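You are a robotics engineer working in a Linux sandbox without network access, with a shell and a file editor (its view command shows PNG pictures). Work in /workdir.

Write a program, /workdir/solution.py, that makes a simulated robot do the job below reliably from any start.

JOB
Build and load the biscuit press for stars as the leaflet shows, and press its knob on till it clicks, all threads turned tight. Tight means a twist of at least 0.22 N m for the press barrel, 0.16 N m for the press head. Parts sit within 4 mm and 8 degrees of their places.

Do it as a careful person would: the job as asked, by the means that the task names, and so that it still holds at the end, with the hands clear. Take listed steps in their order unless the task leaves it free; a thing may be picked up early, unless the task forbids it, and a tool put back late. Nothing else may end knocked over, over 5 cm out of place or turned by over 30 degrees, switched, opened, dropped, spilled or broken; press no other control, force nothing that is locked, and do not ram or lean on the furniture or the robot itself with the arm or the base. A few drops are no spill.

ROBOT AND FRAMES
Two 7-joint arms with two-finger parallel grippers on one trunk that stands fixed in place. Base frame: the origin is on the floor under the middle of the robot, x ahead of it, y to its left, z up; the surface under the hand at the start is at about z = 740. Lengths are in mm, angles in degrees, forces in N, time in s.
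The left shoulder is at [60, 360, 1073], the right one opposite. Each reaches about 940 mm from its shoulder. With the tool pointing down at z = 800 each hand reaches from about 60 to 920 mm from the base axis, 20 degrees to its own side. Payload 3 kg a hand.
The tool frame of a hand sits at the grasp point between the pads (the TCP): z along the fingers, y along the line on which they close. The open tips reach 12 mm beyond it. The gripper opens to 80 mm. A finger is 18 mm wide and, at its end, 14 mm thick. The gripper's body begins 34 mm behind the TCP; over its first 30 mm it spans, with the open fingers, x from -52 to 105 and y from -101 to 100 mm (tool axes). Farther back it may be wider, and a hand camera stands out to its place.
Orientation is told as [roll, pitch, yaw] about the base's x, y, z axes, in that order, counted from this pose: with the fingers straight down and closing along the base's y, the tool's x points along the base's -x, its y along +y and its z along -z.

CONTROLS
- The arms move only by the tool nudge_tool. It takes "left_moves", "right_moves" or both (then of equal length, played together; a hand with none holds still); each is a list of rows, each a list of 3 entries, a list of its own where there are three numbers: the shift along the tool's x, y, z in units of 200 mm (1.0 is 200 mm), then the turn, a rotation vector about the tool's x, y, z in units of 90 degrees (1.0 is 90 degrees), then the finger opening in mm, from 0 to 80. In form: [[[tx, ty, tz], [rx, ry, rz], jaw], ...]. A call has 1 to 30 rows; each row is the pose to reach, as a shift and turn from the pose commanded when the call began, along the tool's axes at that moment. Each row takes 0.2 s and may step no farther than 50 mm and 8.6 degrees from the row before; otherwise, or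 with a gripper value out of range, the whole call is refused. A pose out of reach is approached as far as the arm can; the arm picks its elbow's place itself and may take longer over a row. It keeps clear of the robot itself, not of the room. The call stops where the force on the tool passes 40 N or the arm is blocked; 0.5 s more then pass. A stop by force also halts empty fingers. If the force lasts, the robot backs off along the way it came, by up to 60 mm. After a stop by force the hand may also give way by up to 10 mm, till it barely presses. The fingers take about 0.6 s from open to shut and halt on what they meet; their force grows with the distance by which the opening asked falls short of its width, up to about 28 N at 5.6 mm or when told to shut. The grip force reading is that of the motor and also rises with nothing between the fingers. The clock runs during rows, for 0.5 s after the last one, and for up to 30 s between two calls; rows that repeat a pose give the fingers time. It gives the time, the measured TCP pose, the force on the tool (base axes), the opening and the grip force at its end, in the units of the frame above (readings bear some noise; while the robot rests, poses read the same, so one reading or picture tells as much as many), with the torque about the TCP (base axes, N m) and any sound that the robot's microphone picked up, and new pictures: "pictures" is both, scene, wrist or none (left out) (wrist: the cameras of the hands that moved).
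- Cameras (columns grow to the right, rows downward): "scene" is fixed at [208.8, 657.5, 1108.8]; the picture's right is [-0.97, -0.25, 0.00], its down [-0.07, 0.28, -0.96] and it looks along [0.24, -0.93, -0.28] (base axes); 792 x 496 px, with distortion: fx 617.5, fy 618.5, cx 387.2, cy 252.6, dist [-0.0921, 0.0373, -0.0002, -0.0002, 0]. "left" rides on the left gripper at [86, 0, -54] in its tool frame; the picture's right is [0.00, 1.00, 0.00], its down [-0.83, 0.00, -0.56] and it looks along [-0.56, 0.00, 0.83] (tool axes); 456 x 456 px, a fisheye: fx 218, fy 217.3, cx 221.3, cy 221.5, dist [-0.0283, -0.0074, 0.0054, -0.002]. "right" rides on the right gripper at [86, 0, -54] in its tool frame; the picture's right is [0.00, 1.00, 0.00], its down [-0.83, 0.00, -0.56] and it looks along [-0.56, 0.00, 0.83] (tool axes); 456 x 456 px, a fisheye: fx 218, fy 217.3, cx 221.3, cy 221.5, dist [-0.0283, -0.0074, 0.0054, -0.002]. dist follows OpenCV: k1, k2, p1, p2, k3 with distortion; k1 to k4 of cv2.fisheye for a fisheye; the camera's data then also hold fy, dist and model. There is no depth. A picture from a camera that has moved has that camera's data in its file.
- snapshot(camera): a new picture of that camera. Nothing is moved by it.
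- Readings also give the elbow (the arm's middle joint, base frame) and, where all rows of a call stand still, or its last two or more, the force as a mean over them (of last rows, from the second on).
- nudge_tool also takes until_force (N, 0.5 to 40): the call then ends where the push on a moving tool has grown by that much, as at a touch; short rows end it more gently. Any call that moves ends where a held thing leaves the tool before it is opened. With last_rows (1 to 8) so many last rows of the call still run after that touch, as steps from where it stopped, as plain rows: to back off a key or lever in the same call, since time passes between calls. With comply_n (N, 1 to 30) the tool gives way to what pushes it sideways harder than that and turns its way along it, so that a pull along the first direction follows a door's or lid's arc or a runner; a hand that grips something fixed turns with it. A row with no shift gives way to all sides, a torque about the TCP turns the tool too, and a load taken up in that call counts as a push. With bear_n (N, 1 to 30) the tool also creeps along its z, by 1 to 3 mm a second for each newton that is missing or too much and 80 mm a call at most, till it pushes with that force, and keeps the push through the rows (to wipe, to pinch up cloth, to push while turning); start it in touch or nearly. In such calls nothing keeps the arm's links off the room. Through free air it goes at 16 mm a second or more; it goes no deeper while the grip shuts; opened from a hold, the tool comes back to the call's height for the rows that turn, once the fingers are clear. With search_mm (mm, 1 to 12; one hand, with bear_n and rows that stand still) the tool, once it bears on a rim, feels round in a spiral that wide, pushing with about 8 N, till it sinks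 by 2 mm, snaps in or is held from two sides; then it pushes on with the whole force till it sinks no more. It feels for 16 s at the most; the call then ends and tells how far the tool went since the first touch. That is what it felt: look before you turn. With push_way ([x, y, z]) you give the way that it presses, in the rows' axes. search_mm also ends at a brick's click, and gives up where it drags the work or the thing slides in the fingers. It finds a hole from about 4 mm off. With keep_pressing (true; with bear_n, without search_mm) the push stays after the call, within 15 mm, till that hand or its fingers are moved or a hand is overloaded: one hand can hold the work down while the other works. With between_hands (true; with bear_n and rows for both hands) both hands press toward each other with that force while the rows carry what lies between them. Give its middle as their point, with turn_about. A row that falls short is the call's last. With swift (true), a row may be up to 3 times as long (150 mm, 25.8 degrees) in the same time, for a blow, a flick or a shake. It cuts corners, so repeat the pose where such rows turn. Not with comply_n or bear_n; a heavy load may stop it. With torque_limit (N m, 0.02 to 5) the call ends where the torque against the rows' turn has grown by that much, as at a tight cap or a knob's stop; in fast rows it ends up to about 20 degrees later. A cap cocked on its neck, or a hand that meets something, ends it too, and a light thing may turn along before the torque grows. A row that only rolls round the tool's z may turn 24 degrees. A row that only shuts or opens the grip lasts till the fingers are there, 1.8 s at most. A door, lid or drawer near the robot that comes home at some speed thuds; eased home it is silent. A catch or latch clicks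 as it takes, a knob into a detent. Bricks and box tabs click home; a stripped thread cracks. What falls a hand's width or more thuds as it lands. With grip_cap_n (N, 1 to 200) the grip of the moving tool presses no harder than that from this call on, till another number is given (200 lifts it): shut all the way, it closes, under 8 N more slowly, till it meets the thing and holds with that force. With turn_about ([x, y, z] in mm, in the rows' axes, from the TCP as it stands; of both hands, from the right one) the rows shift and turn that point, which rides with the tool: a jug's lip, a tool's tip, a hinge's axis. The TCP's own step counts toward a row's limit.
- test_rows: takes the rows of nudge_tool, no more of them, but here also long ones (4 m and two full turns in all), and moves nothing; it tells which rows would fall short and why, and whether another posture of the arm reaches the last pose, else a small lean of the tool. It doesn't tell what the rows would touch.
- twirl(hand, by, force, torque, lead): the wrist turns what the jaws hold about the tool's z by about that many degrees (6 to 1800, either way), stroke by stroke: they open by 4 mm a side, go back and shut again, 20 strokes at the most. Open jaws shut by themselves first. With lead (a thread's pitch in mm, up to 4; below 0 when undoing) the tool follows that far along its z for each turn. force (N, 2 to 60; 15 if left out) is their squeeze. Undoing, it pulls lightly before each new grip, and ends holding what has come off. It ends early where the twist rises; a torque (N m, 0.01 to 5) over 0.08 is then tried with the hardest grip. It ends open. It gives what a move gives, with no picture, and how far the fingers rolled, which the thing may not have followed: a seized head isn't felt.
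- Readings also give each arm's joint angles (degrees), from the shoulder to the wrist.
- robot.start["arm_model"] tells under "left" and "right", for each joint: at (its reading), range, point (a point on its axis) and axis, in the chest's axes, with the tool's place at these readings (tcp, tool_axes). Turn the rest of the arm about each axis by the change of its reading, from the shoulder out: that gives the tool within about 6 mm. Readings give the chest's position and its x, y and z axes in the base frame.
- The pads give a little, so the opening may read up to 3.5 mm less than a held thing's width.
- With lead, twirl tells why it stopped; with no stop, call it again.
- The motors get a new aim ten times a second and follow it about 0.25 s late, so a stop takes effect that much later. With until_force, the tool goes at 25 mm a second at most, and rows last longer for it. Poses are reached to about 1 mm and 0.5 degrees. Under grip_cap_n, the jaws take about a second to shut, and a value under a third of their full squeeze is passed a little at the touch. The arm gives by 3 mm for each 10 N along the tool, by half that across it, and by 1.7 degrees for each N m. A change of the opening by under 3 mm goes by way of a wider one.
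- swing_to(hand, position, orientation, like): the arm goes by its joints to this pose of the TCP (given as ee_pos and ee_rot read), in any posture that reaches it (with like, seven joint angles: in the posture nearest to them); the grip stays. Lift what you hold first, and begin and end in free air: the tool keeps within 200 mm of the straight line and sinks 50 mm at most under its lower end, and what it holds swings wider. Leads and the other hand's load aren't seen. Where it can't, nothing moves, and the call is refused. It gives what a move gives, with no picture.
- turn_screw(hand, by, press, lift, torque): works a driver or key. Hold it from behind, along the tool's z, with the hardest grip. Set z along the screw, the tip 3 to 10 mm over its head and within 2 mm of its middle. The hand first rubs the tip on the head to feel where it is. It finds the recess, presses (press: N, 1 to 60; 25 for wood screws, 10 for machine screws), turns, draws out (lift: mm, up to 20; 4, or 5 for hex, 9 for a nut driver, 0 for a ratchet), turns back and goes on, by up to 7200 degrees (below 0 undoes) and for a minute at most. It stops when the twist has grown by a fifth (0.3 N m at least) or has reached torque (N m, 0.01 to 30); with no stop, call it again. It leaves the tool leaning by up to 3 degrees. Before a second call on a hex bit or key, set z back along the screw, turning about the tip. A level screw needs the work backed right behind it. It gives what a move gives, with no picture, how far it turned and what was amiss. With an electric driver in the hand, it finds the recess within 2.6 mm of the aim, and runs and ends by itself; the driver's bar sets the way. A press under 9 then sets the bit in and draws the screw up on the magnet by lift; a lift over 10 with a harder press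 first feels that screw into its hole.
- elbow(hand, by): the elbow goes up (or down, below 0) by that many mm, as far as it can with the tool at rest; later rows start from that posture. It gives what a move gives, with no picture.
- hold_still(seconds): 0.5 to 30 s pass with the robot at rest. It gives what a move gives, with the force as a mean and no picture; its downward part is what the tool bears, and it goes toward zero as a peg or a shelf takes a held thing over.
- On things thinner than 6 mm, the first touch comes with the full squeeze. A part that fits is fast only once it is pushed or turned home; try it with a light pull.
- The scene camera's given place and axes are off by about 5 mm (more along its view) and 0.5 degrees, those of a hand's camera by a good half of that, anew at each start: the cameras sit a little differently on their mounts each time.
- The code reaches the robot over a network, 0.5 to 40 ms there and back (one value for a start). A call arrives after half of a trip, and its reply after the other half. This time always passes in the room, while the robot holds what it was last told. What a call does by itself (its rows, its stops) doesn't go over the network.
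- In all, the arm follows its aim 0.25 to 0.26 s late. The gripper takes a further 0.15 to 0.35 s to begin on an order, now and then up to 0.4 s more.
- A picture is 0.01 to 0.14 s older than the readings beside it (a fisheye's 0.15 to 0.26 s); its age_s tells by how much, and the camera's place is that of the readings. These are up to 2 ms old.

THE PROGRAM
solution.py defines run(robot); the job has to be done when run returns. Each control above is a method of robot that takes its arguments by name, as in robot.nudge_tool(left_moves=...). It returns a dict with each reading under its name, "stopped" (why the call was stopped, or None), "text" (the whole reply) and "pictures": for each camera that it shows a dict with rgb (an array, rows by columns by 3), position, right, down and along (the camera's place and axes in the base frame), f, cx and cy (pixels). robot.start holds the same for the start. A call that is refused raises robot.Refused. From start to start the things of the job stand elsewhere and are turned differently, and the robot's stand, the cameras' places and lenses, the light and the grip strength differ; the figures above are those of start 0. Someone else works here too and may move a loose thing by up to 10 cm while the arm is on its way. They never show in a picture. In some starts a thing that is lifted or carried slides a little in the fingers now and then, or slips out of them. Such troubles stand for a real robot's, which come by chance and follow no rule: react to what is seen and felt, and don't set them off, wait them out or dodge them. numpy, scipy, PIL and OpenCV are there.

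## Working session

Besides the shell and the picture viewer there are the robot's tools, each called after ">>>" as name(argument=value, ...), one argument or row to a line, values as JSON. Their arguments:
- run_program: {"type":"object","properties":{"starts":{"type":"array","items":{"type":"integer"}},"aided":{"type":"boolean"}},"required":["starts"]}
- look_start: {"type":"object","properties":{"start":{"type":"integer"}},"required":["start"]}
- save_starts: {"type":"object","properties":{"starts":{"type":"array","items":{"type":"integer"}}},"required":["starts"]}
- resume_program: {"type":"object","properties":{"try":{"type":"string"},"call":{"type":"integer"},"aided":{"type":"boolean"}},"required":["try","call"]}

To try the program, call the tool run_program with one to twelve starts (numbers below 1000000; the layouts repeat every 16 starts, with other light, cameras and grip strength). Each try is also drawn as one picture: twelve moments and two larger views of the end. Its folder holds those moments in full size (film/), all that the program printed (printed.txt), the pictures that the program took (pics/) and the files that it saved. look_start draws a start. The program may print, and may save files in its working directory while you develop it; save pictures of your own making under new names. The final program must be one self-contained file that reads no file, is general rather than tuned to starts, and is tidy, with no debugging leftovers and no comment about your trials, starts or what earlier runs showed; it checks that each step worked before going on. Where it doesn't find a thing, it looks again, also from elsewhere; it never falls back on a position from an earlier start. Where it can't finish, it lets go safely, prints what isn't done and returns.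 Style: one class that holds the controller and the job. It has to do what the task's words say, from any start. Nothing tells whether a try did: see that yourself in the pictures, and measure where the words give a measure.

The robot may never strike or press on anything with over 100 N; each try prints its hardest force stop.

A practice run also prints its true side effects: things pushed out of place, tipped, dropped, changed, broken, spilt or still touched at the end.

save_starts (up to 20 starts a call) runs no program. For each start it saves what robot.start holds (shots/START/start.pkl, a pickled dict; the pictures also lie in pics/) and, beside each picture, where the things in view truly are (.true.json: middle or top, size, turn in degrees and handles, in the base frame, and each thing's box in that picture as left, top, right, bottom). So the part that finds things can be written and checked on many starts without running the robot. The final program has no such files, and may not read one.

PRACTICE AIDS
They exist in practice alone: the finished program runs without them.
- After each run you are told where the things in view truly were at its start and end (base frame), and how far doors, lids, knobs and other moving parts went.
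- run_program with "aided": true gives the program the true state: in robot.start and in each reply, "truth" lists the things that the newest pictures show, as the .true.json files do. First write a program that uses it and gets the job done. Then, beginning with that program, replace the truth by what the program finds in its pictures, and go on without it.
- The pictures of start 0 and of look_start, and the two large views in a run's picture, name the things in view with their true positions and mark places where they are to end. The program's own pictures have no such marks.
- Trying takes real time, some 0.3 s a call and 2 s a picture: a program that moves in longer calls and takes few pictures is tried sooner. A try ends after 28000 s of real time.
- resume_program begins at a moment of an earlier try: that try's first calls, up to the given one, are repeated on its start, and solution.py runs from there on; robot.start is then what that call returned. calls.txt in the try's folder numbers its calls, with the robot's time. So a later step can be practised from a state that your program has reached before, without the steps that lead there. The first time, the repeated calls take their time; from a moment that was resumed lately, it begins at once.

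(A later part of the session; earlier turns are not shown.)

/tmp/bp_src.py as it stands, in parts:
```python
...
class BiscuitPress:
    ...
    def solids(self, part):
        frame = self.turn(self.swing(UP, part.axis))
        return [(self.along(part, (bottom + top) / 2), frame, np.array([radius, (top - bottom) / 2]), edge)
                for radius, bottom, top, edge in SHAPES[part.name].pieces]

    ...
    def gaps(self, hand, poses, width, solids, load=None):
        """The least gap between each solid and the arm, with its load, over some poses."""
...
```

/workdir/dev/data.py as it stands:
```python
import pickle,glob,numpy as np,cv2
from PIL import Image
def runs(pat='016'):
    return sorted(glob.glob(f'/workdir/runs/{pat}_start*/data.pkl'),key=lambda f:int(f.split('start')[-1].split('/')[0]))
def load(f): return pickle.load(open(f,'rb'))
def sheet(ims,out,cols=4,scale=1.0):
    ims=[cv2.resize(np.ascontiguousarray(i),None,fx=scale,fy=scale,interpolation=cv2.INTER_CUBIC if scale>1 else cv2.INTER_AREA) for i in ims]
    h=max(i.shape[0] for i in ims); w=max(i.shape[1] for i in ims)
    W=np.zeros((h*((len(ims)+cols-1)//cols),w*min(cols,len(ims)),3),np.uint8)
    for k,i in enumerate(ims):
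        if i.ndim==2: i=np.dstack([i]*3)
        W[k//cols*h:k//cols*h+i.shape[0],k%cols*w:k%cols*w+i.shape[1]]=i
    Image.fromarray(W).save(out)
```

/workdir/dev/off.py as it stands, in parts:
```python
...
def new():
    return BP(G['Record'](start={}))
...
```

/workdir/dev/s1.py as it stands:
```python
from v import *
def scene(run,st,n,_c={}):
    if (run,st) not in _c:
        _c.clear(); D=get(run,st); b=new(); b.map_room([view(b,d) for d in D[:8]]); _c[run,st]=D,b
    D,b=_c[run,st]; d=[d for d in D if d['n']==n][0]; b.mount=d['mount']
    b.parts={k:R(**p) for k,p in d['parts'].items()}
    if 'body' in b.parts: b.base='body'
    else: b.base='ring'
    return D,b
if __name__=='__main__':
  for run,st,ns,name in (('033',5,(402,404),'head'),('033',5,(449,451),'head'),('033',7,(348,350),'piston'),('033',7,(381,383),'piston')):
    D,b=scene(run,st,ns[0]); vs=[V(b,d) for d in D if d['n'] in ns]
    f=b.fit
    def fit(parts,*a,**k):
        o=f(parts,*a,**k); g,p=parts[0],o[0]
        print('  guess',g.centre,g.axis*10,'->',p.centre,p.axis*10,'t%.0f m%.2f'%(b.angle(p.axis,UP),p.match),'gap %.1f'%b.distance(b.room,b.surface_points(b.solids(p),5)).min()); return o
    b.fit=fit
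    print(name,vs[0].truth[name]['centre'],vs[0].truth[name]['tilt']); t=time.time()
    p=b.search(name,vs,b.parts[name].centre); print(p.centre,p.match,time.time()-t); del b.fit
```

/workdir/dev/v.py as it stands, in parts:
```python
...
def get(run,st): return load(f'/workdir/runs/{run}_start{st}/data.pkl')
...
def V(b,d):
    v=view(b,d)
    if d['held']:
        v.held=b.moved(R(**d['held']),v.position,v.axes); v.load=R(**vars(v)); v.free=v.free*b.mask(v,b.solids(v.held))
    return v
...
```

```bash
cd /workdir/dev; python3 v.py 035 136 | tr ' ' '\n' | tail -50 | tr '\n' ' '; echo; python3 v.py 035 129 | tr ' ' '\n' | tail -70 | tr '\n' ' '; cat off.py; sed -n 470,490p ../runs/035_start136/calls.txt | cut -c1-200
```

```text
375:graspR 389:locateR 391:locateR 393:locateR 395:locateR 398:graspR 412:locateR 414:locateR 416:locateR 418:locateR 421:graspR 432:check_loadR 434:check_loadR 443:locateR 445:locateR 447:graspR 459:locateR 461:locateR 463:locateR 465:locateR 467:graspR 477:check_loadR 480:graspL 487:check_loadR 498:locateR 500:locateR 502:graspR 513:check_loadR 516:graspL 523:check_loadR 531:locateR 533:locateR 535:graspR 548:check_loadR 551:graspL 558:check_loadR 566:locateR 568:locateR 570:locateR 572:locateR 574:graspR 586:check_loadR 589:graspL 596:check_loadR 605:locateR 607:locateR 609:graspR 622:check_loadR 625:graspL 632:check_loadR 
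374:graspR 385:check_loadR 390:check_loadR 399:locateR 401:locateR 405:graspR 419:locateR 421:locateR 423:locateR 425:locateR 428:graspR 444:locateR 446:locateR 449:surveyL 451:surveyL 453:surveyL 455:surveyL 460:surveyR 463:surveyR 465:surveyR 467:surveyR 469:locateR 471:locateR 473:locateR 475:locateR 478:surveyL 480:surveyL 482:surveyL 484:surveyL 490:surveyR 493:surveyR 495:surveyR 497:surveyR 499:locateR 501:locateR 503:locateR 505:locateR 508:locateR 510:locateR 512:graspR 523:locateR 525:locateR 527:locateR 529:locateR 531:graspR 546:locateR 548:locateR 551:surveyL 553:surveyL 555:surveyL 557:surveyL 562:surveyR 565:surveyR 567:surveyR 569:surveyR 573:locateL 575:locateL 578:graspL 584:locateL 586:locateL 589:graspL 595:locateL 597:locateL 602:graspR 610:locateL 612:locateL 614:locateL 616:locateL 621:graspR 643:check_loadR import sys,glob,pickle,time,numpy as np,cv2
sys.path.insert(0,'/workdir/dev')
from data import *
from base import ori
def build(pat='[0-8]*'):
    src=''.join(open(f).read() for f in sorted(glob.glob('/workdir/src/'+pat+'.py')))
    open('/tmp/bp_src.py','w').write(src); G={}; exec(compile(src,'/tmp/bp_src.py','exec'),G); return G
G=build(); BP=G['BiscuitPress']; UP=G['UP']; SHAPES=G['SHAPES']
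def short(n): return n.replace('press ','').replace('chilled ','').replace('nose ','')
def new():
    return BP(G['Record'](start={}))
def view(b,d):
    v=b.read_picture(d['hand'],d['pic'],np.array(d['pos'],float),ori(*d['rot']),d['width']); v.tag=d['tag']; v.truth={short(t['name']):t for t in d['truth'] or []}; return v
def true(b,t):
    n=short(t['name']); ti=np.radians(t.get('tilt',0)); ya=np.radians(t['yaw'])
    return b.part(n,t['centre'],[np.sin(ti)*np.sin(ya),-np.sin(ti)*np.cos(ya),np.cos(ti)])
def draw(b,v,parts,centre=None,size=120,scale=4,gain=1.4,ed=True):
    c=b.project(v,parts[0].centre if centre is None else centre)
    M=np.array([[scale,0,(size/2-c[0])*scale],[0,scale,(size/2-c[1])*scale]])
    im=cv2.warpAffine(np.clip(v.picture['rgb']*gain*(0.6+0.4*v.free[...,None]),0,255).astype(np.uint8),M,(size*scale,size*scale),flags=cv2.INTER_CUBIC)
    for p in parts:
        e=b.edges(p,v,2)
        if not len(e.points): continue
        for u in b.project(v,e.points)@M[:,:2].T+M[:,2]: cv2.circle(im,tuple(np.round(u).astype(int)),1,(0,255,255),-1)
        if ed:
          for u,w in zip(b.project(v,e.points+e.normals*e.shift[:,None])@M[:,:2].T+M[:,2],e.weight): cv2.circle(im,tuple(np.round(u).astype(int)),1,(int(100+155*w),0,int(255*w)),-1)
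    return im
np.set_printoptions(precision=1,suppress=True,linewidth=200)
470 919.2 s nudge_tool
471 920.0 s nudge_tool
472 921.5 s nudge_tool
473 922.8 s nudge_tool
474 926.5 s nudge_tool
475 929.6 s nudge_tool
476 930.4 s nudge_tool
477 931.1 s nudge_tool
478 936.7 s nudge_tool
479 937.8 s nudge_tool
480 938.6 s nudge_tool
481 940.2 s nudge_tool
482 943.3 s nudge_tool
483 944.5 s nudge_tool
484 950.1 s nudge_tool
485 953.4 s nudge_tool
486 955.9 s nudge_tool
487 956.7 s nudge_tool
488 958.1 s nudge_tool
489 958.9 s nudge_tool
490 959.6 s nudge_tool
```

```bash
cd /workdir/dev; python3 v.py 035 136 477 480 480:knob 516:knob 487 487:held
```

```text
(no output)
```

View /tmp/o.png

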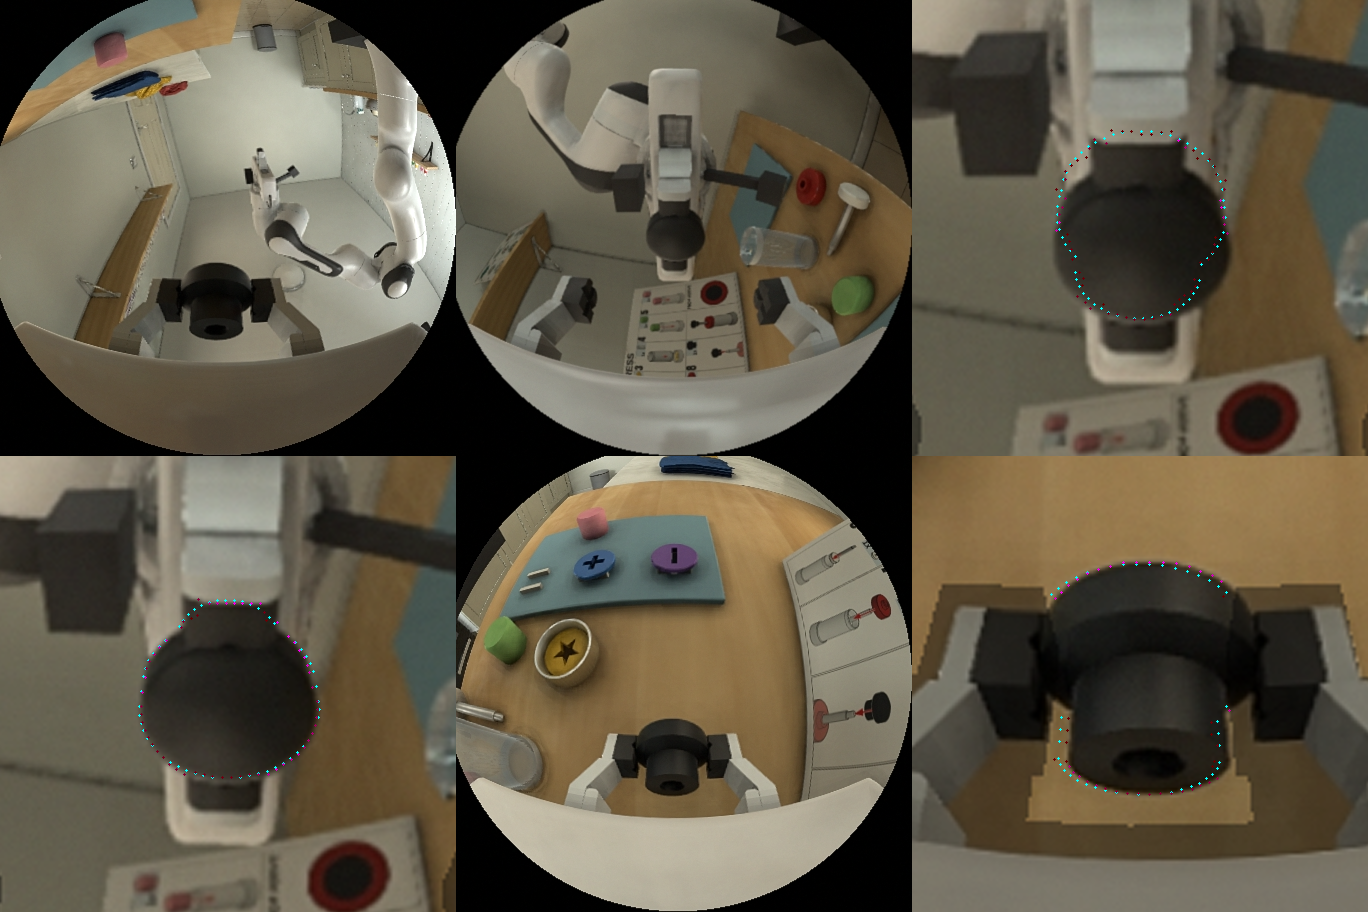

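```bash
cd /workdir; sed -n 128,150p runs/035_start135/log.txt | cut -c1-220; sed -n 131,163p runs/035_start138/log.txt | cut -c1-220; cd dev; python3 v.py 035 135 | tr ' ' '\n' | tail -60 | tr '\n' ' '; echo;  python3 v.py 035 138 | tr ' ' '\n' | grep -E '^(5|4[89])' | tr '\n' ' '
```

```text
RESULT piston ok
 448   797 add HEAD
 454   808   locate head [ 525.6 -315.   761.7] m0.61 [ 2.6  1.  -1.3] t1/0
 454   808   plan_pick right c47 az190 slant15 w80
Trying again: the head is no longer where it was
 457   834 add HEAD
 465   844   locate head [ 584.9 -359.6  761.7] m0.68 [ 1.9  1.4 -1.3] t1/0
 465   844   plan_pick right c46 az180 slant15 w80
 474   871   grasp right c46 az180 slant15 w80 w57.4
   !! 476 heard: thud
   DROP head [ 626.3 -151.4  948.5]
Trying again: the head was let fall
 479   880 add HEAD
 487   891   locate head [ 618.9 -185.1  751.6] m0.47 [ 1.9  0.9 -1.4] t2/0
 487   891   plan_pick right c61 az120 slant45 w80
 497   922   grasp right c61 az120 slant45 w80 w56.7
   !! 498 stopped in row 4 (right hand): the held thing left the tool; the commanded pose is now the measured one
   !! 498 short right 1 0 [ 620.  -187.7  787.4] [-0.3, 44.8, -60.0] [1.2, 43.1, 6.0, 101.6, 40.9, 63.7, 38.2] stopped in row 4 (right hand): the held thing left the tool; the commanded pose is now the measured one
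Trying again: the head slipped out of the fingers
 500   926 add HEAD
Giving up: the head is nowhere to be seen
RESULT head FAIL
 530   975 add KNOB
RESULT piston ok
 476   887 add HEAD
 481   895   locate head [ 529.3 -444.   762. ] m0.72 [ 0.3  1.  -1. ] t1/0
 481   895   plan_pick right c47 az170 slant15 w80
 491   925   grasp right c47 az170 slant15 w80 w57.0
   DROP head [ 744.3 -117.1  971.8]
Trying again: the head was let fall
   !! 496 short right 8 0 [ 753.1 -118.9 1018.1] [0.1, 15.2, 0.0] [18.5, 62.7, -3.0, 25.5, 7.4, 106.3, 18.0] None
 496   935 add HEAD
 504   947   locate head [ 739.3 -170.2  751.7] m0.57 [ 0.3  1.8 -1.3] t1/0
 504   947   plan_pick right c69 az160 slant15 w80
Trying again: the fingers met something on the way to the head
 508   965 add HEAD
 512   970   locate head [ 739.4 -170.3  751.7] m0.55 [ 0.4  1.7 -1.3] t1/0
 512   970   plan_pick right c91 az160 slant15 w80
Trying again: the fingers met something on the way to the head
 517   989 add HEAD
 521   994   locate head [ 739.4 -170.1  751.7] m0.57 [ 0.4  1.9 -1.3] t1/0
 521   994   plan_pick right c104 az330 slant0 w80
Trying again: the fingers met something on the way to the head
 526  1014 add HEAD
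 532  1025   locate head [ 739.3 -170.3  751.8] m0.58 [ 0.3  1.7 -1.2] t1/0
 532  1025   plan_pick right c125 az330 slant0 w80
Trying again: the fingers met something on the way to the head
 538  1045 add HEAD
 544  1056   locate head [ 739.4 -170.   751.8] m0.62 [ 0.4  2.  -1.2] t1/0
 544  1056   plan_pick right c149 az50 slant45 w70
 556  1083   grasp right c149 az50 slant45 w70 w56.5
   !! 558 heard: thud
   DROP head [ 724.8 -136.8 1008.2]
Trying again: the head was let fall
Giving up: dev: enough
RESULT head FAIL
357:graspR 368:check_loadR 370:check_loadR 376:locateR 378:locateR 380:graspR 391:locateR 393:locateR 395:locateR 397:locateR 400:graspR 416:locateR 418:locateR 420:locateR 422:locateR 427:graspR 439:check_loadR 443:check_loadR 452:locateR 454:locateR 456:graspR 459:locateR 461:locateR 463:locateR 465:locateR 467:graspR 481:locateR 483:locateR 485:locateR 487:locateR 490:graspR 503:locateR 505:locateR 507:locateR 509:locateR 511:locateR 513:locateR 515:locateR 517:locateR 519:locateR 521:locateR 523:locateR 525:locateR 527:locateR 529:locateR 532:locateR 534:locateR 537:graspR 553:locateR 555:locateR 557:locateR 559:locateR 561:graspR 574:locateR 576:locateR 578:locateR 580:locateR 582:graspR 591:check_loadR 593:check_loadR 
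5:surveyL 48:take_stockR 52:take_stockR 55:take_stockR 481:locateR 483:graspR 498:locateR 500:locateR 502:locateR 504:locateR 506:graspR 510:locateR 512:locateR 514:graspR 519:locateR 521:locateR 524:graspR 530:locateR 532:locateR 535:graspR 542:locateR 544:locateR 548:graspR 562:locateR 564:locateR 566:graspR 582:locateR 584:locateR 586:locateR 588:locateR 590:graspR 
```

View /workdir/runs/035_start129/film.png

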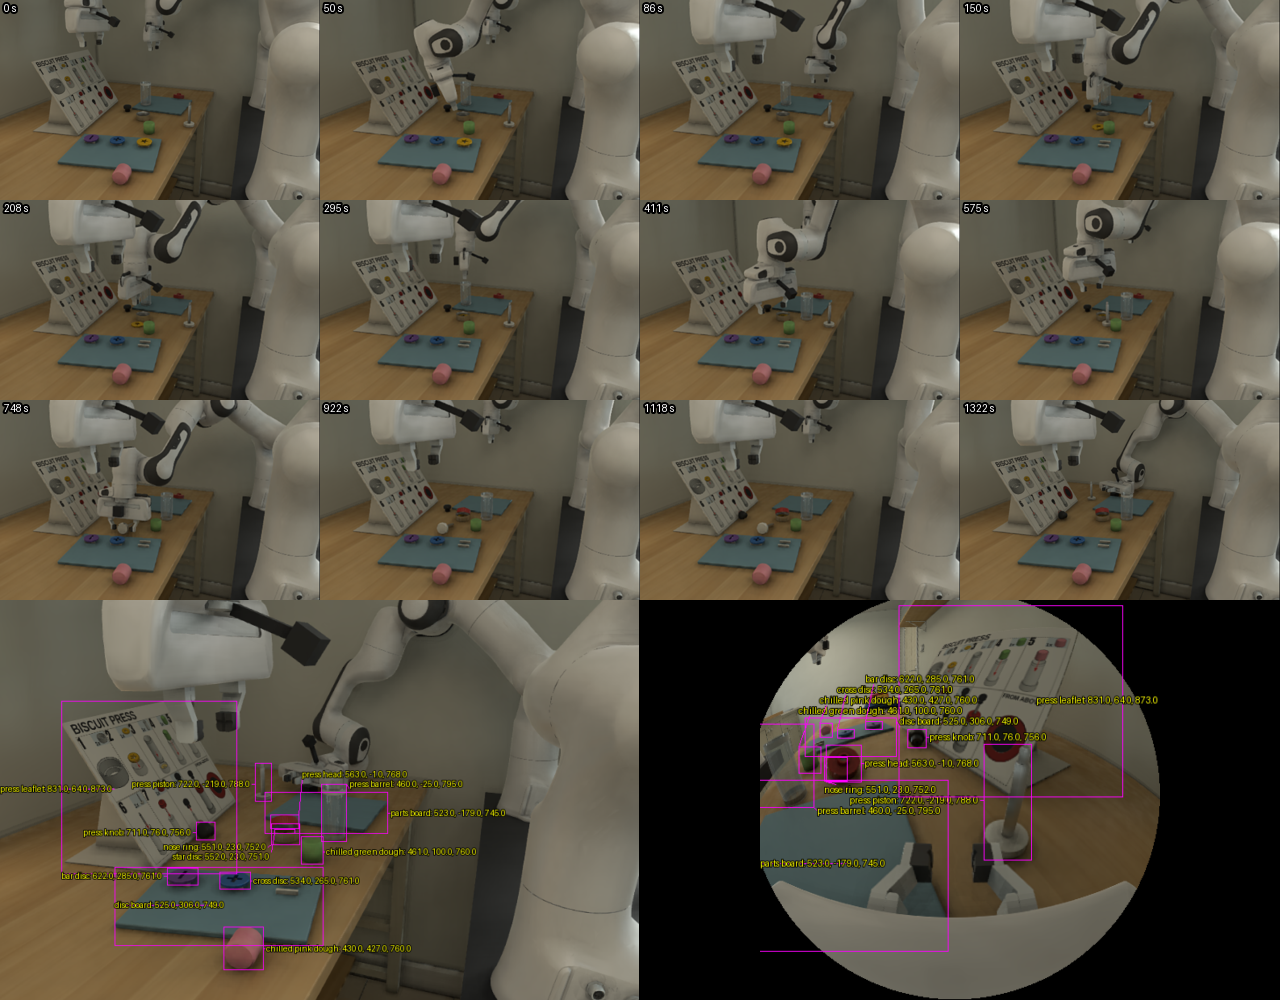

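```bash
cd /workdir/dev; python3 v.py 035 135 503:head 505:head 507:head 509:head 511:@head 513:@head; cp /tmp/o.png /tmp/o1.png; python3 v.py 035 129 444:head 446:head 469:head 471:head 473:head 475:head;  cp /tmp/o.png /tmp/o2.png; python3 v.py 035 138 504 506 506:head 524 535 548
```

```text
(no output)
```

View /tmp/o1.png

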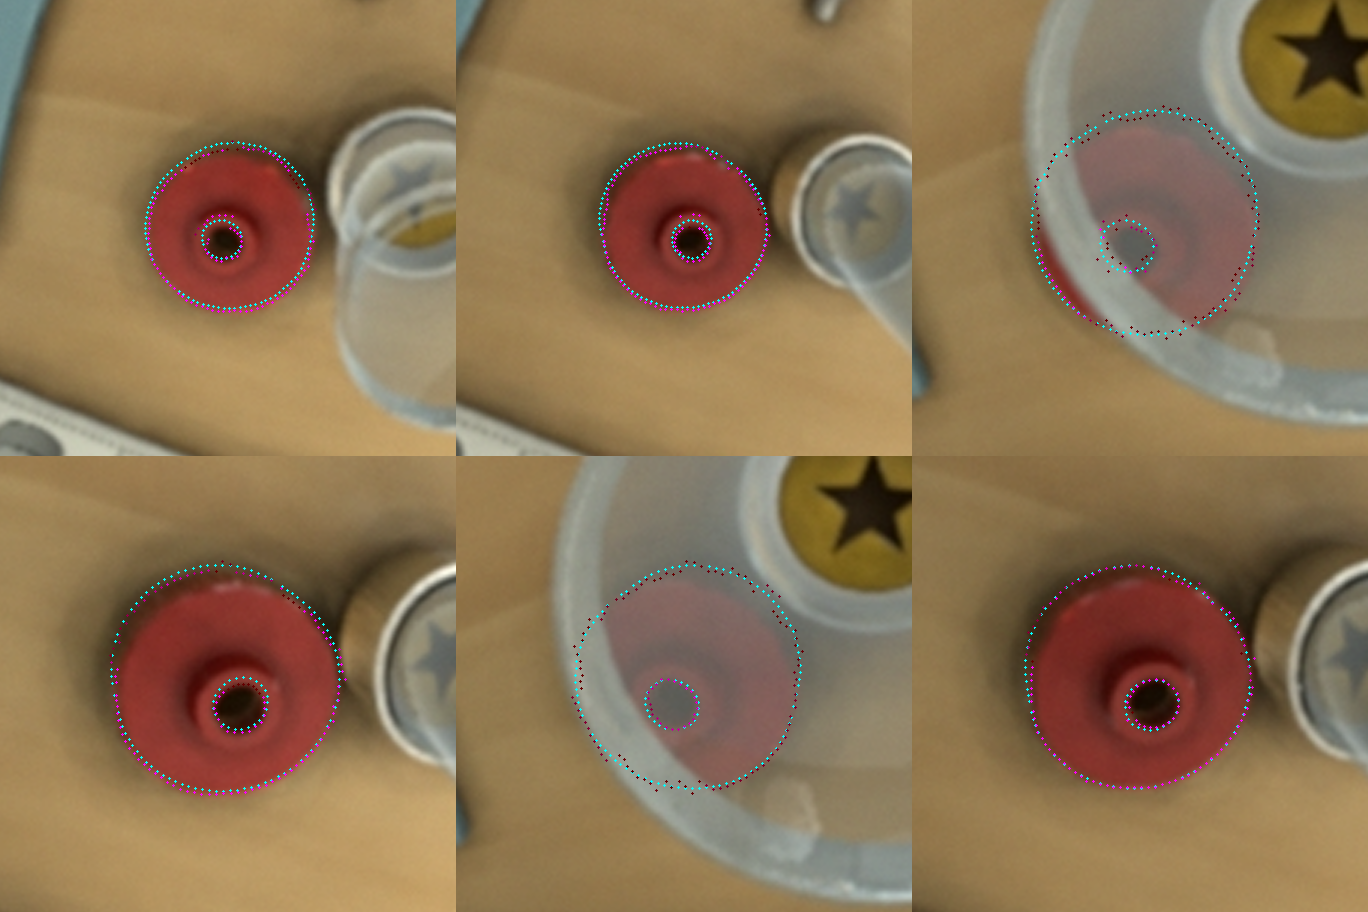

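View /tmp/o.png

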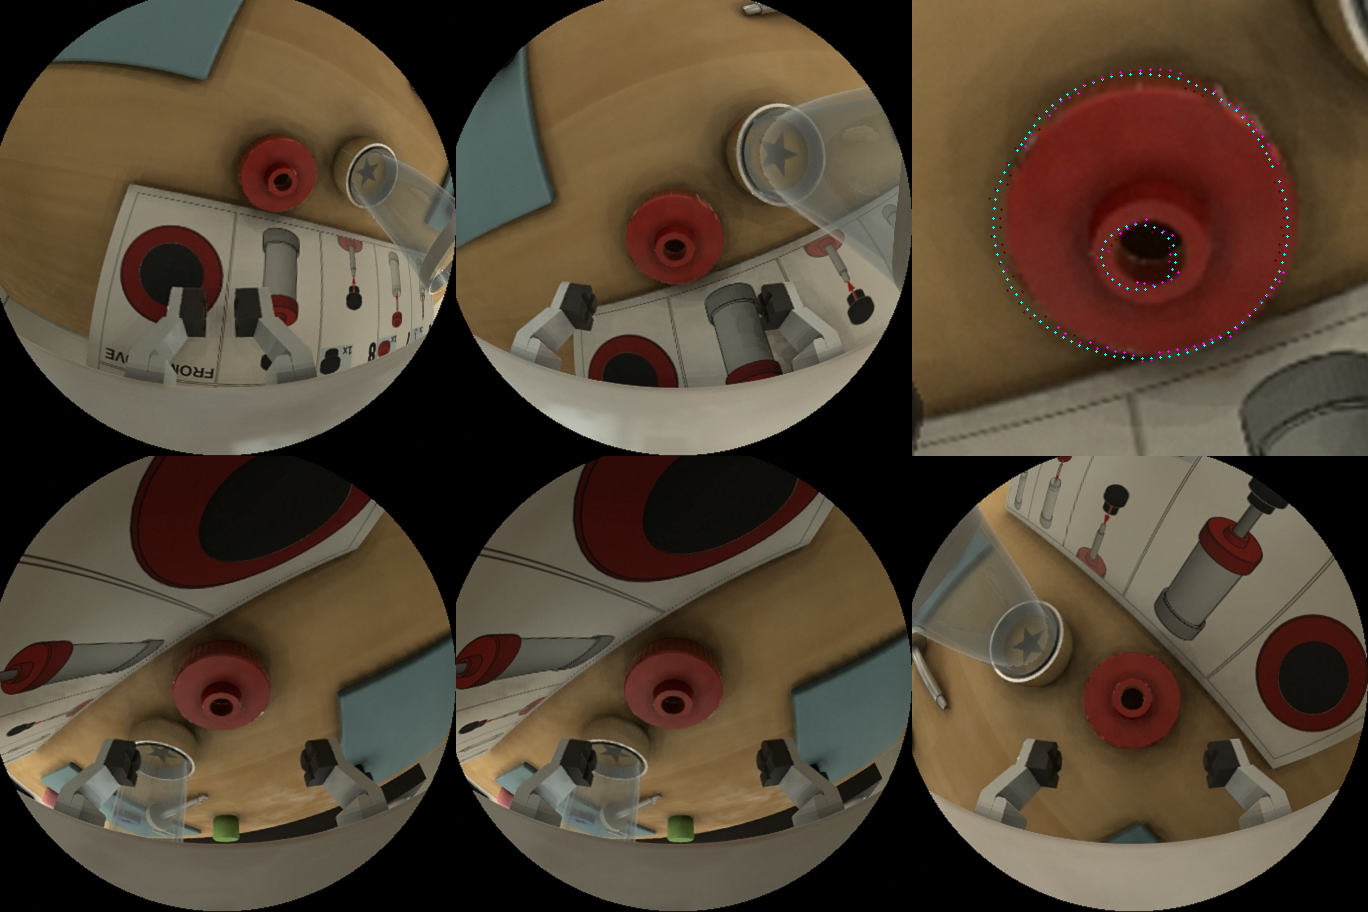

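```bash
cd /workdir/dev; cat > t1.py <<'E'
from s1 import *
from scipy.spatial.transform import Rotation
for run,st,ns in (('035',138,(506,514,524,535,548)),('035',129,(578,589,602))):
  for n in ns:
    D,b=scene(run,st,n); d=[d for d in D if d['n']==n][0]; v=V(b,d); hand=d['hand']
    sol=b.room+[s for p in b.parts.values() for s in b.solids(p)]
    names=['table','wallR','wallB']+['board']*len(b.boards)+['leaf','leafbase']+[p.name for p in b.parts.values() for s in b.solids(p)]
    poses=[(v.position+k*v.axes[:,2],v.axes) for k in (0,25,50)]
    g=b.gaps(hand,poses,d['width'],sol)
    print(st,n,hand,v.position,d['rot'],[(a,round(x,1)) for a,x in zip(names,g) if x<15])
  T={}
  for d in D: T.update({t['name']:t for t in d['truth'] or []})
  t=T['press leaflet']; print(t['centre'],t['yaw'],t.get('size'),t.get('tilt'))
  c,f,s,_=b.leaflet[0]; print('model',c,np.degrees(np.arctan2(f[0,1],f[1,1])),s)
E
python3 t1.py; cat ../runs/035_start138/printed.txt | head -30
```

```text
138 506 right [ 751.8 -175.2  805.2] [0.0, 15.0, -19.9] [('table', np.float64(3.0)), ('leaf', np.float64(5.8)), ('leafbase', np.float64(14.3)), ('body', np.float64(14.8)), ('head', np.float64(10.5))]
138 514 right [ 753.7 -175.2  805.7] [-0.2, 14.8, -20.1] [('table', np.float64(3.3)), ('leaf', np.float64(4.2)), ('leafbase', np.float64(12.5)), ('head', np.float64(10.9))]
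138 524 right [ 738.7 -170.6  807.8] [-0.1, -0.4, 149.9] [('table', np.float64(5.6)), ('leaf', np.float64(1.4)), ('leafbase', np.float64(5.6)), ('body', np.float64(9.1)), ('head', np.float64(10.4))]
138 535 right [ 736.1 -171.7  807.5] [0.1, -0.2, 149.9] [('table', np.float64(5.4)), ('leaf', np.float64(3.6)), ('leafbase', np.float64(7.8)), ('body', np.float64(9.4)), ('head', np.float64(8.1))]
138 548 right [ 716.3 -198.8  792.1] [0.0, 44.9, -130.1] [('table', np.float64(1.8)), ('board', np.float64(11.5)), ('leaf', np.float64(1.4)), ('leafbase', np.float64(2.9)), ('body', np.float64(4.0)), ('body', np.float64(12.3)), ('head', np.float64(5.0))]
[872.0, -68.0, 873.0] -88.0 [420.0, 193.0, 265.0] 0
model [876.4 -64.5 869.7] -1.9999999999999996 [  7. 215. 164.]
129 578 left [687.6  66.5 812.6] [17.7, 20.5, -102.2] [('table', np.float64(3.3)), ('leaf', np.float64(4.3)), ('knob', np.float64(11.2)), ('knob', np.float64(5.2)), ('knob', np.float64(10.4))]
129 589 left [689.1  64.7 810.7] [17.9, 21.2, -102.1] [('table', np.float64(1.6)), ('leaf', np.float64(2.2)), ('knob', np.float64(11.8)), ('knob', np.float64(5.9)), ('knob', np.float64(11.0))]
129 602 right [688.2  78.6 814.7] [-17.5, -8.2, 74.0] [('table', np.float64(3.6)), ('leaf', np.float64(4.0)), ('knob', np.float64(9.1)), ('knob', np.float64(3.2)), ('knob', np.float64(8.3))]
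[831.0, 64.0, 873.0] -81.0 [420.0, 193.0, 265.0] 0
model [835.5  62.  869.7] -8.0 [  7. 215. 164.]
DONE ['star d ok', 'barrel ok', 'body ok', 'green  ok', 'piston ok', 'head FAIL', 'knob FAIL']
```

```bash
cd /workdir; cat dev/r1.py; cat dev/aid.py; cat dev/ed.py; sed -n 505,512p runs/035_start138/calls.txt; head -3 runs/035_start138/calls.txt; sed -n 1,60p runs/035_start131/log.txt | cut -c1-220
```

```text
def run(robot):
    b=BiscuitPress(robot); b.jaws['right']=SHUT; h='right'
    def show(tag):
        s=b.state; e,w,m=b.posture(h,*b.pose(h))
        print(tag,np.array(s['right_ee_pos']).round(),round(s['right_ee_rot'][1]),np.round(s['right_joint angles']),np.round(s['right_elbow']-e),'m%.0f'%(m),str(s['stopped'])[:20])
    goal=np.array([345,-30,1050.]),Rotation.from_euler('xyz',[0,-75,80],degrees=True).as_matrix()@TOOL_DOWN
    b.move(h,b.pose(h)[0]*[1,1,0]+1050*UP); b.raise_elbow(h); show('up')
    poses=b.line(b.pose(h),goal)
    for k in range(0,len(poses),4):
        batch=poses[k:k+4]
        b.nudge(h,b.line(b.pose(h),batch[0])+batch[1:],may_stop='blocked'); show('go')
    b.raise_elbow(h); show('  el')
    b.shift(h,[0,0,-170],may_stop='blocked'); show('down'); b.raise_elbow(h); show('  el')
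    b.shift(h,[70,35,-5]); show('over'); b.shift(h,[0,0,-15],1.5); show('down'); b.shift(h,[0,0,150]); show('up')
    b.move(h,PARKED[h],TOOL_DOWN); show('park')
np.set_printoptions(precision=1,suppress=True,linewidth=200)
def short(n): return n.replace('press ','').replace('chilled ','').replace('nose ','')
def true(b,t):
    n=short(t['name']); ti=np.radians(t.get('tilt',0)); ya=np.radians(t['yaw'])
    return b.part(n,t['centre'],[np.sin(ti)*np.sin(ya),-np.sin(ti)*np.cos(ya),np.cos(ti)])
def truth(state): return {short(t['name']):t for t in state.get('truth') or []}
def sub(f,a,b):
    f='/workdir/'+(f if '/' in f else 'src/'+f); s=open(f).read(); assert s.count(a)>=1,(f,a); open(f,'w').write(s.replace(a,b))
def method(f,name,text):
    """replace a whole method"""
    import re
    f='/workdir/src/'+f; s=open(f).read()
    m=re.search(r'(    @staticmethod\n)?    def '+name+r'\(.*?(?=\n    def |\n    @static|\n    # ---|\Z)',s,re.S); assert m,name
    open(f,'w').write(s[:m.start()]+text.lstrip('\n').rstrip()+'\n'+s[m.end():] if text.strip() else s[:m.start()]+s[m.end()+1:])
505 960.0 s nudge_tool
506 960.7 s nudge_tool
507 963.4 s nudge_tool
508 964.9 s nudge_tool
509 966.8 s nudge_tool
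510 967.5 s nudge_tool
511 969.4 s nudge_tool
512 970.1 s nudge_tool
1 1.4 s nudge_tool
2 3.7 s nudge_tool
3 4.5 s nudge_tool
   0     0 take_stock 
   0     0 survey 
  50    95 add STAR DISC
  57   116   locate star disc [390.9 208.2 760.6] m0.73 [ 0.9  0.2 -0.4] t0/0
  57   116   plan_pick right c51 az220 slant0 w71
  69   138   grasp right c51 az220 slant0 w71 w47.6
   DROP star disc [529.5  58.1 816.3]
Trying again: the star disc was let fall
  74   146 add STAR DISC
  85   163   locate star disc [489.7  98.9 743.4] m0.47 [0.7 0.9 0.4] t7/0
  85   163   plan_pick right c90 az320 slant0 w71
  99   188   grasp right c90 az320 slant0 w71 w47.5
   DROP star disc [519.   68.5 823.6]
Trying again: the star disc was let fall
 104   197 add STAR DISC
 115   214   locate star disc [490.   92.6 743.6] m0.44 [0.  0.6 0.6] t7/0
 115   214   plan_pick right c81 az210 slant0 w71
 129   238   grasp right c81 az210 slant0 w71 w47.7
       slid [ 4.9  0.6 -2.5] 0.26
 132   244   check_load load [-0.4 -3.7  2.8] t0/0
       sight ring [-1.  -0.6 -0. ] 0.32
 132   244   hover right c30 az280 slant-0 w61 press [-1.1 -1.1  0. ] t0/0
 134   250   lower foot 27.6 aim err [0.  1.7] F[-0.3  0.7  0.6] M[0. 1. 1.]
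 140   255   lower foot 24.0 aim err [-0.3 -0.5] F[-0.7  0.7 -0.1] M[1. 0. 0.]
       sight ring [-0.4 -0.   0. ] 0.55
       inside 1.00 12
 149   267   inspect star disc False press [-0.5 -1.2  0. ] t0/0 truth ([576.0, -27.0, 758.0], 27)
Trying again: the star disc is not in its place
 150   269 add STAR DISC
       sight ring [-0.  0.  0.] 0.52
       inside 1.00 12
 156   276   inspect star disc False press [-0.5 -1.1  0. ] t0/0 truth ([576.0, -27.0, 758.0], 27)
 160   280 survey 
 187   323 survey 
Giving up: the star disc is nowhere to be seen
RESULT star d FAIL
 215   367 add BARREL
 219   372   locate barrel [ 598.1 -276.1  803.9] m0.52 [ 0.1 -1.1 -1.1] t1/0
 219   372   plan_pick right c6 az190 slant0 w72
 229   388   grasp right c6 az190 slant0 w72 w49.9
   DROP barrel [ 620.9 -101.1  860.7]
Trying again: the barrel was let fall
 234   398 add BARREL
 242   409   locate barrel [ 705.3 -138.6  765. ] m0.59 [-0.7 -1.6 -0. ] t91/90
 242   409   plan_pick right c79 az10 slant75 w72
 254   437   grasp right c79 az10 slant75 w72 w48.9
       slid [0.9 0.6 0.3] 0.23
 259   446   check_load load [ 0.1 -0.7 -0.7] t0/1
       sight ring [-0.6  0.1  0. ] 0.45
 259   446   hover right c5 az320 slant75 w62 press [-1.1 -1.   0. ] t0/0
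 261   453   lower foot 29.6 aim err [0.1 1.1] F[-0.1 -0.9  0.7] M[ 2.  1. -3.]
 267   458   lower foot 27.5 aim err [ 0.1 -0. ] F[ 0.  -0.9  0.7] M[-3.  1. -3.]
       slid [0.4 0.2 0.2] 0.3
 271   463   check_load load [-0.6 -1.7 -0.2] t0/1
       sight ring [-0.2  1.9  0. ] 0.48
 271   463   hover right c5 az320 slant75 w62 press [-1.4 -1.1  0. ] t0/0
 273   469   lower foot 29.4 aim err [-0.1  0.6] F[0.1 0.3 1.1] M[1. 0. 0.]
 279   474   lower foot 28.0 aim err [-0.1 -0.5] F[ 0.2 -0.4  1.4] M[2. 2. 2.]
 286   479   lower foot 28.6 aim err [-0.4  0.3] F[-0.1  0.1  0.4] M[ 2.  0. -1.]
 293   484   lower foot 28.5 aim err [-0.8  0.1] F[0.  0.5 0.3] M[ 1. -2.  0.]
```

```bash
cd /workdir; sed -n 1,100p runs/035_start133/log.txt | cut -c1-220; echo; sed -n 1,37p runs/035_start130/log.txt | cut -c1-260
```

```text
   0     0 take_stock 
   0     0 survey 
  54    98 add STAR DISC
  62   121   locate star disc [489.5 262.4 760.6] m0.69 [-0.5 -0.6 -0.4] t1/0
  62   121   plan_pick right c53 az230 slant0 w71
  72   141   grasp right c53 az230 slant0 w71 w47.4
   DROP star disc [587.9 109.3 794.6]
Trying again: the star disc was let fall
  77   150 add STAR DISC
  88   170   locate star disc [537.  178.1 742.9] m0.52 [-1.  -0.9 -0.1] t1/0
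  88   170   plan_pick right c70 az270 slant0 w71
 100   193   grasp right c70 az270 slant0 w71 w47.4
   DROP star disc [592.6  97.7 798.6]
Trying again: the star disc was let fall
 105   201 add STAR DISC
 116   221   locate star disc [550.8 155.7 742. ] m0.50 [-0.2 -1.3 -1. ] t2/0
 116   221   plan_pick right c69 az260 slant0 w71
 125   243   grasp right c69 az260 slant0 w71 w47.7
       slid [ 0.4  0.7 -2.1] 0.31
 129   250   check_load load [-0.1 -1.1  2.5] t0/0
       sight ring [-1.7  1.7  0. ] 0.4
 129   250   hover right c32 az280 slant0 w61 press [-1.5  1.1  0. ] t0/0
 131   256   lower foot 29.5 aim err [1.  0.2] F[-0.3 -0.1  0.2] M[-1. -3. -4.]
 137   261   lower foot 23.5 aim err [-0.4 -0.2] F[ 0.6 -1.   0.7] M[ 3. -1. -1.]
       sight ring [-0.9  1.1  0. ] 0.51
       inside 1.00 6
 146   274   inspect star disc True press [-0.4  1.2  0. ] t0/0 truth ([627.0, 6.0, 751.0], 0)
RESULT star d ok
 146   274 add BARREL
 150   279   locate barrel [ 580.2 -122.2  804.5] m0.35 [-0.8  0.8 -0.5] t1/0
 150   279   plan_pick right c7 az200 slant0 w72
 160   299   grasp right c7 az200 slant0 w72 w48.9
   DROP barrel [686.2  42.2 859.3]
Trying again: the barrel was let fall
 165   308 add BARREL
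 173   319   locate barrel [ 670.3 -120.9  774.1] m0.45 [-0.7  1.1 -0.9] t89/90
 173   319   plan_pick right c28 az100 slant-45 w72
 183   340   grasp right c28 az100 slant-45 w72 w49.1
       slid [-1.5  1.1 -2.1] 0.24
 188   349   check_load load [-0.8  0.1  2.2] t0/1
       sight ring [-0.1  0.7  0. ] 0.59
 188   349   hover right c1 az250 slant-45 w62 press [-0.5  1.9  0. ] t0/0
 190   354   lower foot 29.2 aim err [ 0.8 -1.2] F[-0.7  0.5 -1. ] M[ 0. -1. -2.]
 196   360   lower foot 22.1 aim err [-0.1 -0.8] F[ 0.6 -0.1  0.6] M[ 2. -1. -2.]
       slid [-0.1  0.6 -0.3] 0.12
 200   364   check_load load [-0.2 -0.1  1.8] t0/1
       sight ring [1. 0. 0.] 0.04
 209   377 survey 
 244   426 survey 
Giving up: the ring is nowhere to be seen
RESULT barrel FAIL
 271   468 set_down 
       slid [ 1.  -0.   2.1] 0.19
 275   475   check_load load [-1.1 -0.1  0.2] t0/0
 280   482 add GREEN DOUGH
 287   495   locate green dough [697.  126.1 758.9] m0.84 [-0.  -0.9 -1.1] t1/0
 287   495   plan_pick left c7 az160 slant0 w63
 298   515   grasp left c7 az160 slant0 w63 w39.3
   !! 300 heard: thud
   DROP green dough [586.9   9.7 914.9]
Trying again: the green dough was let fall
 303   523 add GREEN DOUGH
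 310   535 survey 
 348   592 survey 
Giving up: the green dough is nowhere to be seen
RESULT green  FAIL
 378   639 add PISTON
 382   644   locate piston [718.9 -62.5 788.5] m0.58 [-1.1  0.5  0.5] t1/0
 382   644   plan_pick right c11 az200 slant0 w34
 391   669   grasp right c11 az200 slant0 w34 w10.8
   !! 393 heard: thud
   DROP piston [661.3  30.3 939.5]
Trying again: the piston was let fall
 396   676 add PISTON
 407   693   locate piston [692.1 150.5 750.7] m0.45 [ 0.1 -1.5 -2.3] t103/102
 407   693   plan_pick left c58 az80 slant90 w64
 418   718   grasp left c58 az80 slant90 w64 w40.9
   !! 420 heard: thud
   DROP piston [630.4 102.6 843.2]
Trying again: the piston was let fall
 423   728 add PISTON
 431   742   locate piston [541.7 106.7 751.1] m0.45 [ 0.7 -1.3 -1.9] t103/102
 431   742   plan_pick none
 431   742 rearrange 
 431   742   plan_pick left c297 az70 slant135 w64
 442   786   grasp left c297 az70 slant135 w64 w41.2
 443   787 set_down 
       slid [0.3 0.9 0.5] 0.48
 446   795   check_load load [-0.7 -0.6 -2.2] t100/99
 461   822   locate piston [460.9 -17.6 753.4] m0.47 [-1.1  0.4  0.4] t101/102
 461   822   plan_pick right c59 az0 slant90 w64
 473   852   grasp right c59 az0 slant90 w64 w40.8
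       slid [0.3 0.1 2.6] 0.31
 479   866   check_load load [-0.9  1.5 -0.8] t0/1
       sight ring [ 0.4 -0.5 -0. ] 0.03
 489   883 survey 
 522   934 survey 
Giving up: the ring is nowhere to be seen
RESULT piston FAIL
 550   977 set_down 

   0     0 take_stock 
   0     0 survey 
  52   104 add STAR DISC
  60   128   locate star disc [584.6  57.5 760.9] m0.68 [ 0.6  0.5 -0.1] t1/0
  60   128   plan_pick right c51 az220 slant0 w71
  73   151   grasp right c51 az220 slant0 w71 w47.8
   DROP star disc [650.5 -37.  816.8]
Trying again: the star disc was let fall
  78   160 add STAR DISC
  86   170   locate star disc [614.    6.7 752.4] m0.54 [-0.  -0.3 -0.6] t2/0
  86   170   plan_pick right c67 az210 slant0 w71
Trying again: the fingers met something on the way to the star disc
  91   183 add STAR DISC
  95   188   locate star disc [614.4   7.2 752.2] m0.57 [-0.6 -0.8 -0.8] t2/0
  95   188   plan_pick right c68 az240 slant0 w71
 102   203   grasp right c68 az240 slant0 w71 w47.6
   DROP star disc [667.8 -69.6 808.3]
Trying again: the star disc was let fall
 107   211 add STAR DISC
 115   221   locate star disc [628.7 -18.6 749.8] m0.51 [-1.3 -1.6  1.8] t13/13
 115   221   plan_pick right c66 az270 slant0 w71
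   !! 125 short right 2 0 [629.  -20.2 761.5] [-3.7, -13.7, 90.2] [8.5, 47.0, 21.1, 106.1, -11.5, 20.4, -57.1] stopped in row 1 (right hand): the force on the tool passed its limit at 40 N (the readings are from after the stop); th
Trying again: the right arm was stopped in row 1 (right hand): the force on the tool passed its limit at 40 N (the readings are from after the stop); the commanded pose is now the measured one
 127   240 add STAR DISC
 135   252   locate star disc [590.4 -34.5 743.4] m0.55 [-0.6 -1.5  0.4] t2/0
 135   252   plan_pick right c64 az270 slant0 w71
 143   266   grasp right c64 az270 slant0 w71 w47.7
       slid [-0.3 -0.7 -0.5] 0.59
 147   274   check_load load [-0.9 -0.8  0.2] t0/0
       sight ring [0.  0.6 0. ] 0.36
 147   274   hover right c32 az180 slant-0 w61 press [-0.1 -0.2  0. ] t0/0
 149   280   lower foot 29.4 aim err [ 0.6 -0.1] F[ 0.1  0.  -1.1] M[0. 6. 4.]
 155   285   lower foot 22.0 aim err [-0.1 -0.8] F[0.  0.4 0.6] M[-3.  1.  3.]
       sight ring [-0.4 -0.3  0. ] 0.57
       inside 1.00 6
 164   295   inspect star disc True press [-0.5 -0.5  0. ] t0/0 truth ([718.0, -196.0, 751.0], 0)
RESULT star d ok
```

```bash
cd /workdir/dev; python3 v.py 035 131 132:held 132:star_disc 149:star_disc; cp /tmp/o.png /tmp/o1.png;  python3 v.py 035 133 129:held 200:held 200;  cp /tmp/o.png /tmp/o2.png; python3 v.py 035 133 | cut -c300-1200; python3 -c "
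from PIL import Image
a=Image.open('/tmp/o1.png');b=Image.open('/tmp/o2.png');c=Image.new('RGB',(a.width,a.height+b.height));c.paste(a,(0,0));c.paste(b,(0,a.height));c.save('/tmp/o.png')"
```

```text
88:locateL 93:graspR 110:locateL 112:locateL 114:locateL 116:locateL 121:graspR 129:check_loadR 142:inspectR 144:inspectR 146:inspectR 148:locateR 150:locateR 152:graspR 167:locateR 169:locateR 171:locateR 173:locateR 176:graspR 188:check_loadR 200:check_loadR 203:locateR 205:locateR 207:locateR 209:locateR 215:surveyL 217:surveyL 219:surveyL 221:surveyL 228:surveyR 231:surveyR 233:surveyR 235:surveyR 238:locateR 240:locateR 242:locateR 244:locateR 248:surveyL 250:surveyL 252:surveyL 254:surveyL 260:surveyR 263:surveyR 265:surveyR 267:surveyR 269:locateR 271:locateR 275:check_loadR 285:locateL 287:locateL 289:graspL 308:locateR 310:locateR 313:surveyL 315:surveyL 317:surveyL 319:surveyL 325:surveyR 327:surveyR 330:surveyR 332:surveyR 334:locateR 336:locateR 338:locateR 340:locateR 342:locateR 344:locateR 346:locateR 348:locateR 351:surveyL 353:surveyL 355:surveyL 357:surveyL 361:surveyR 3
```

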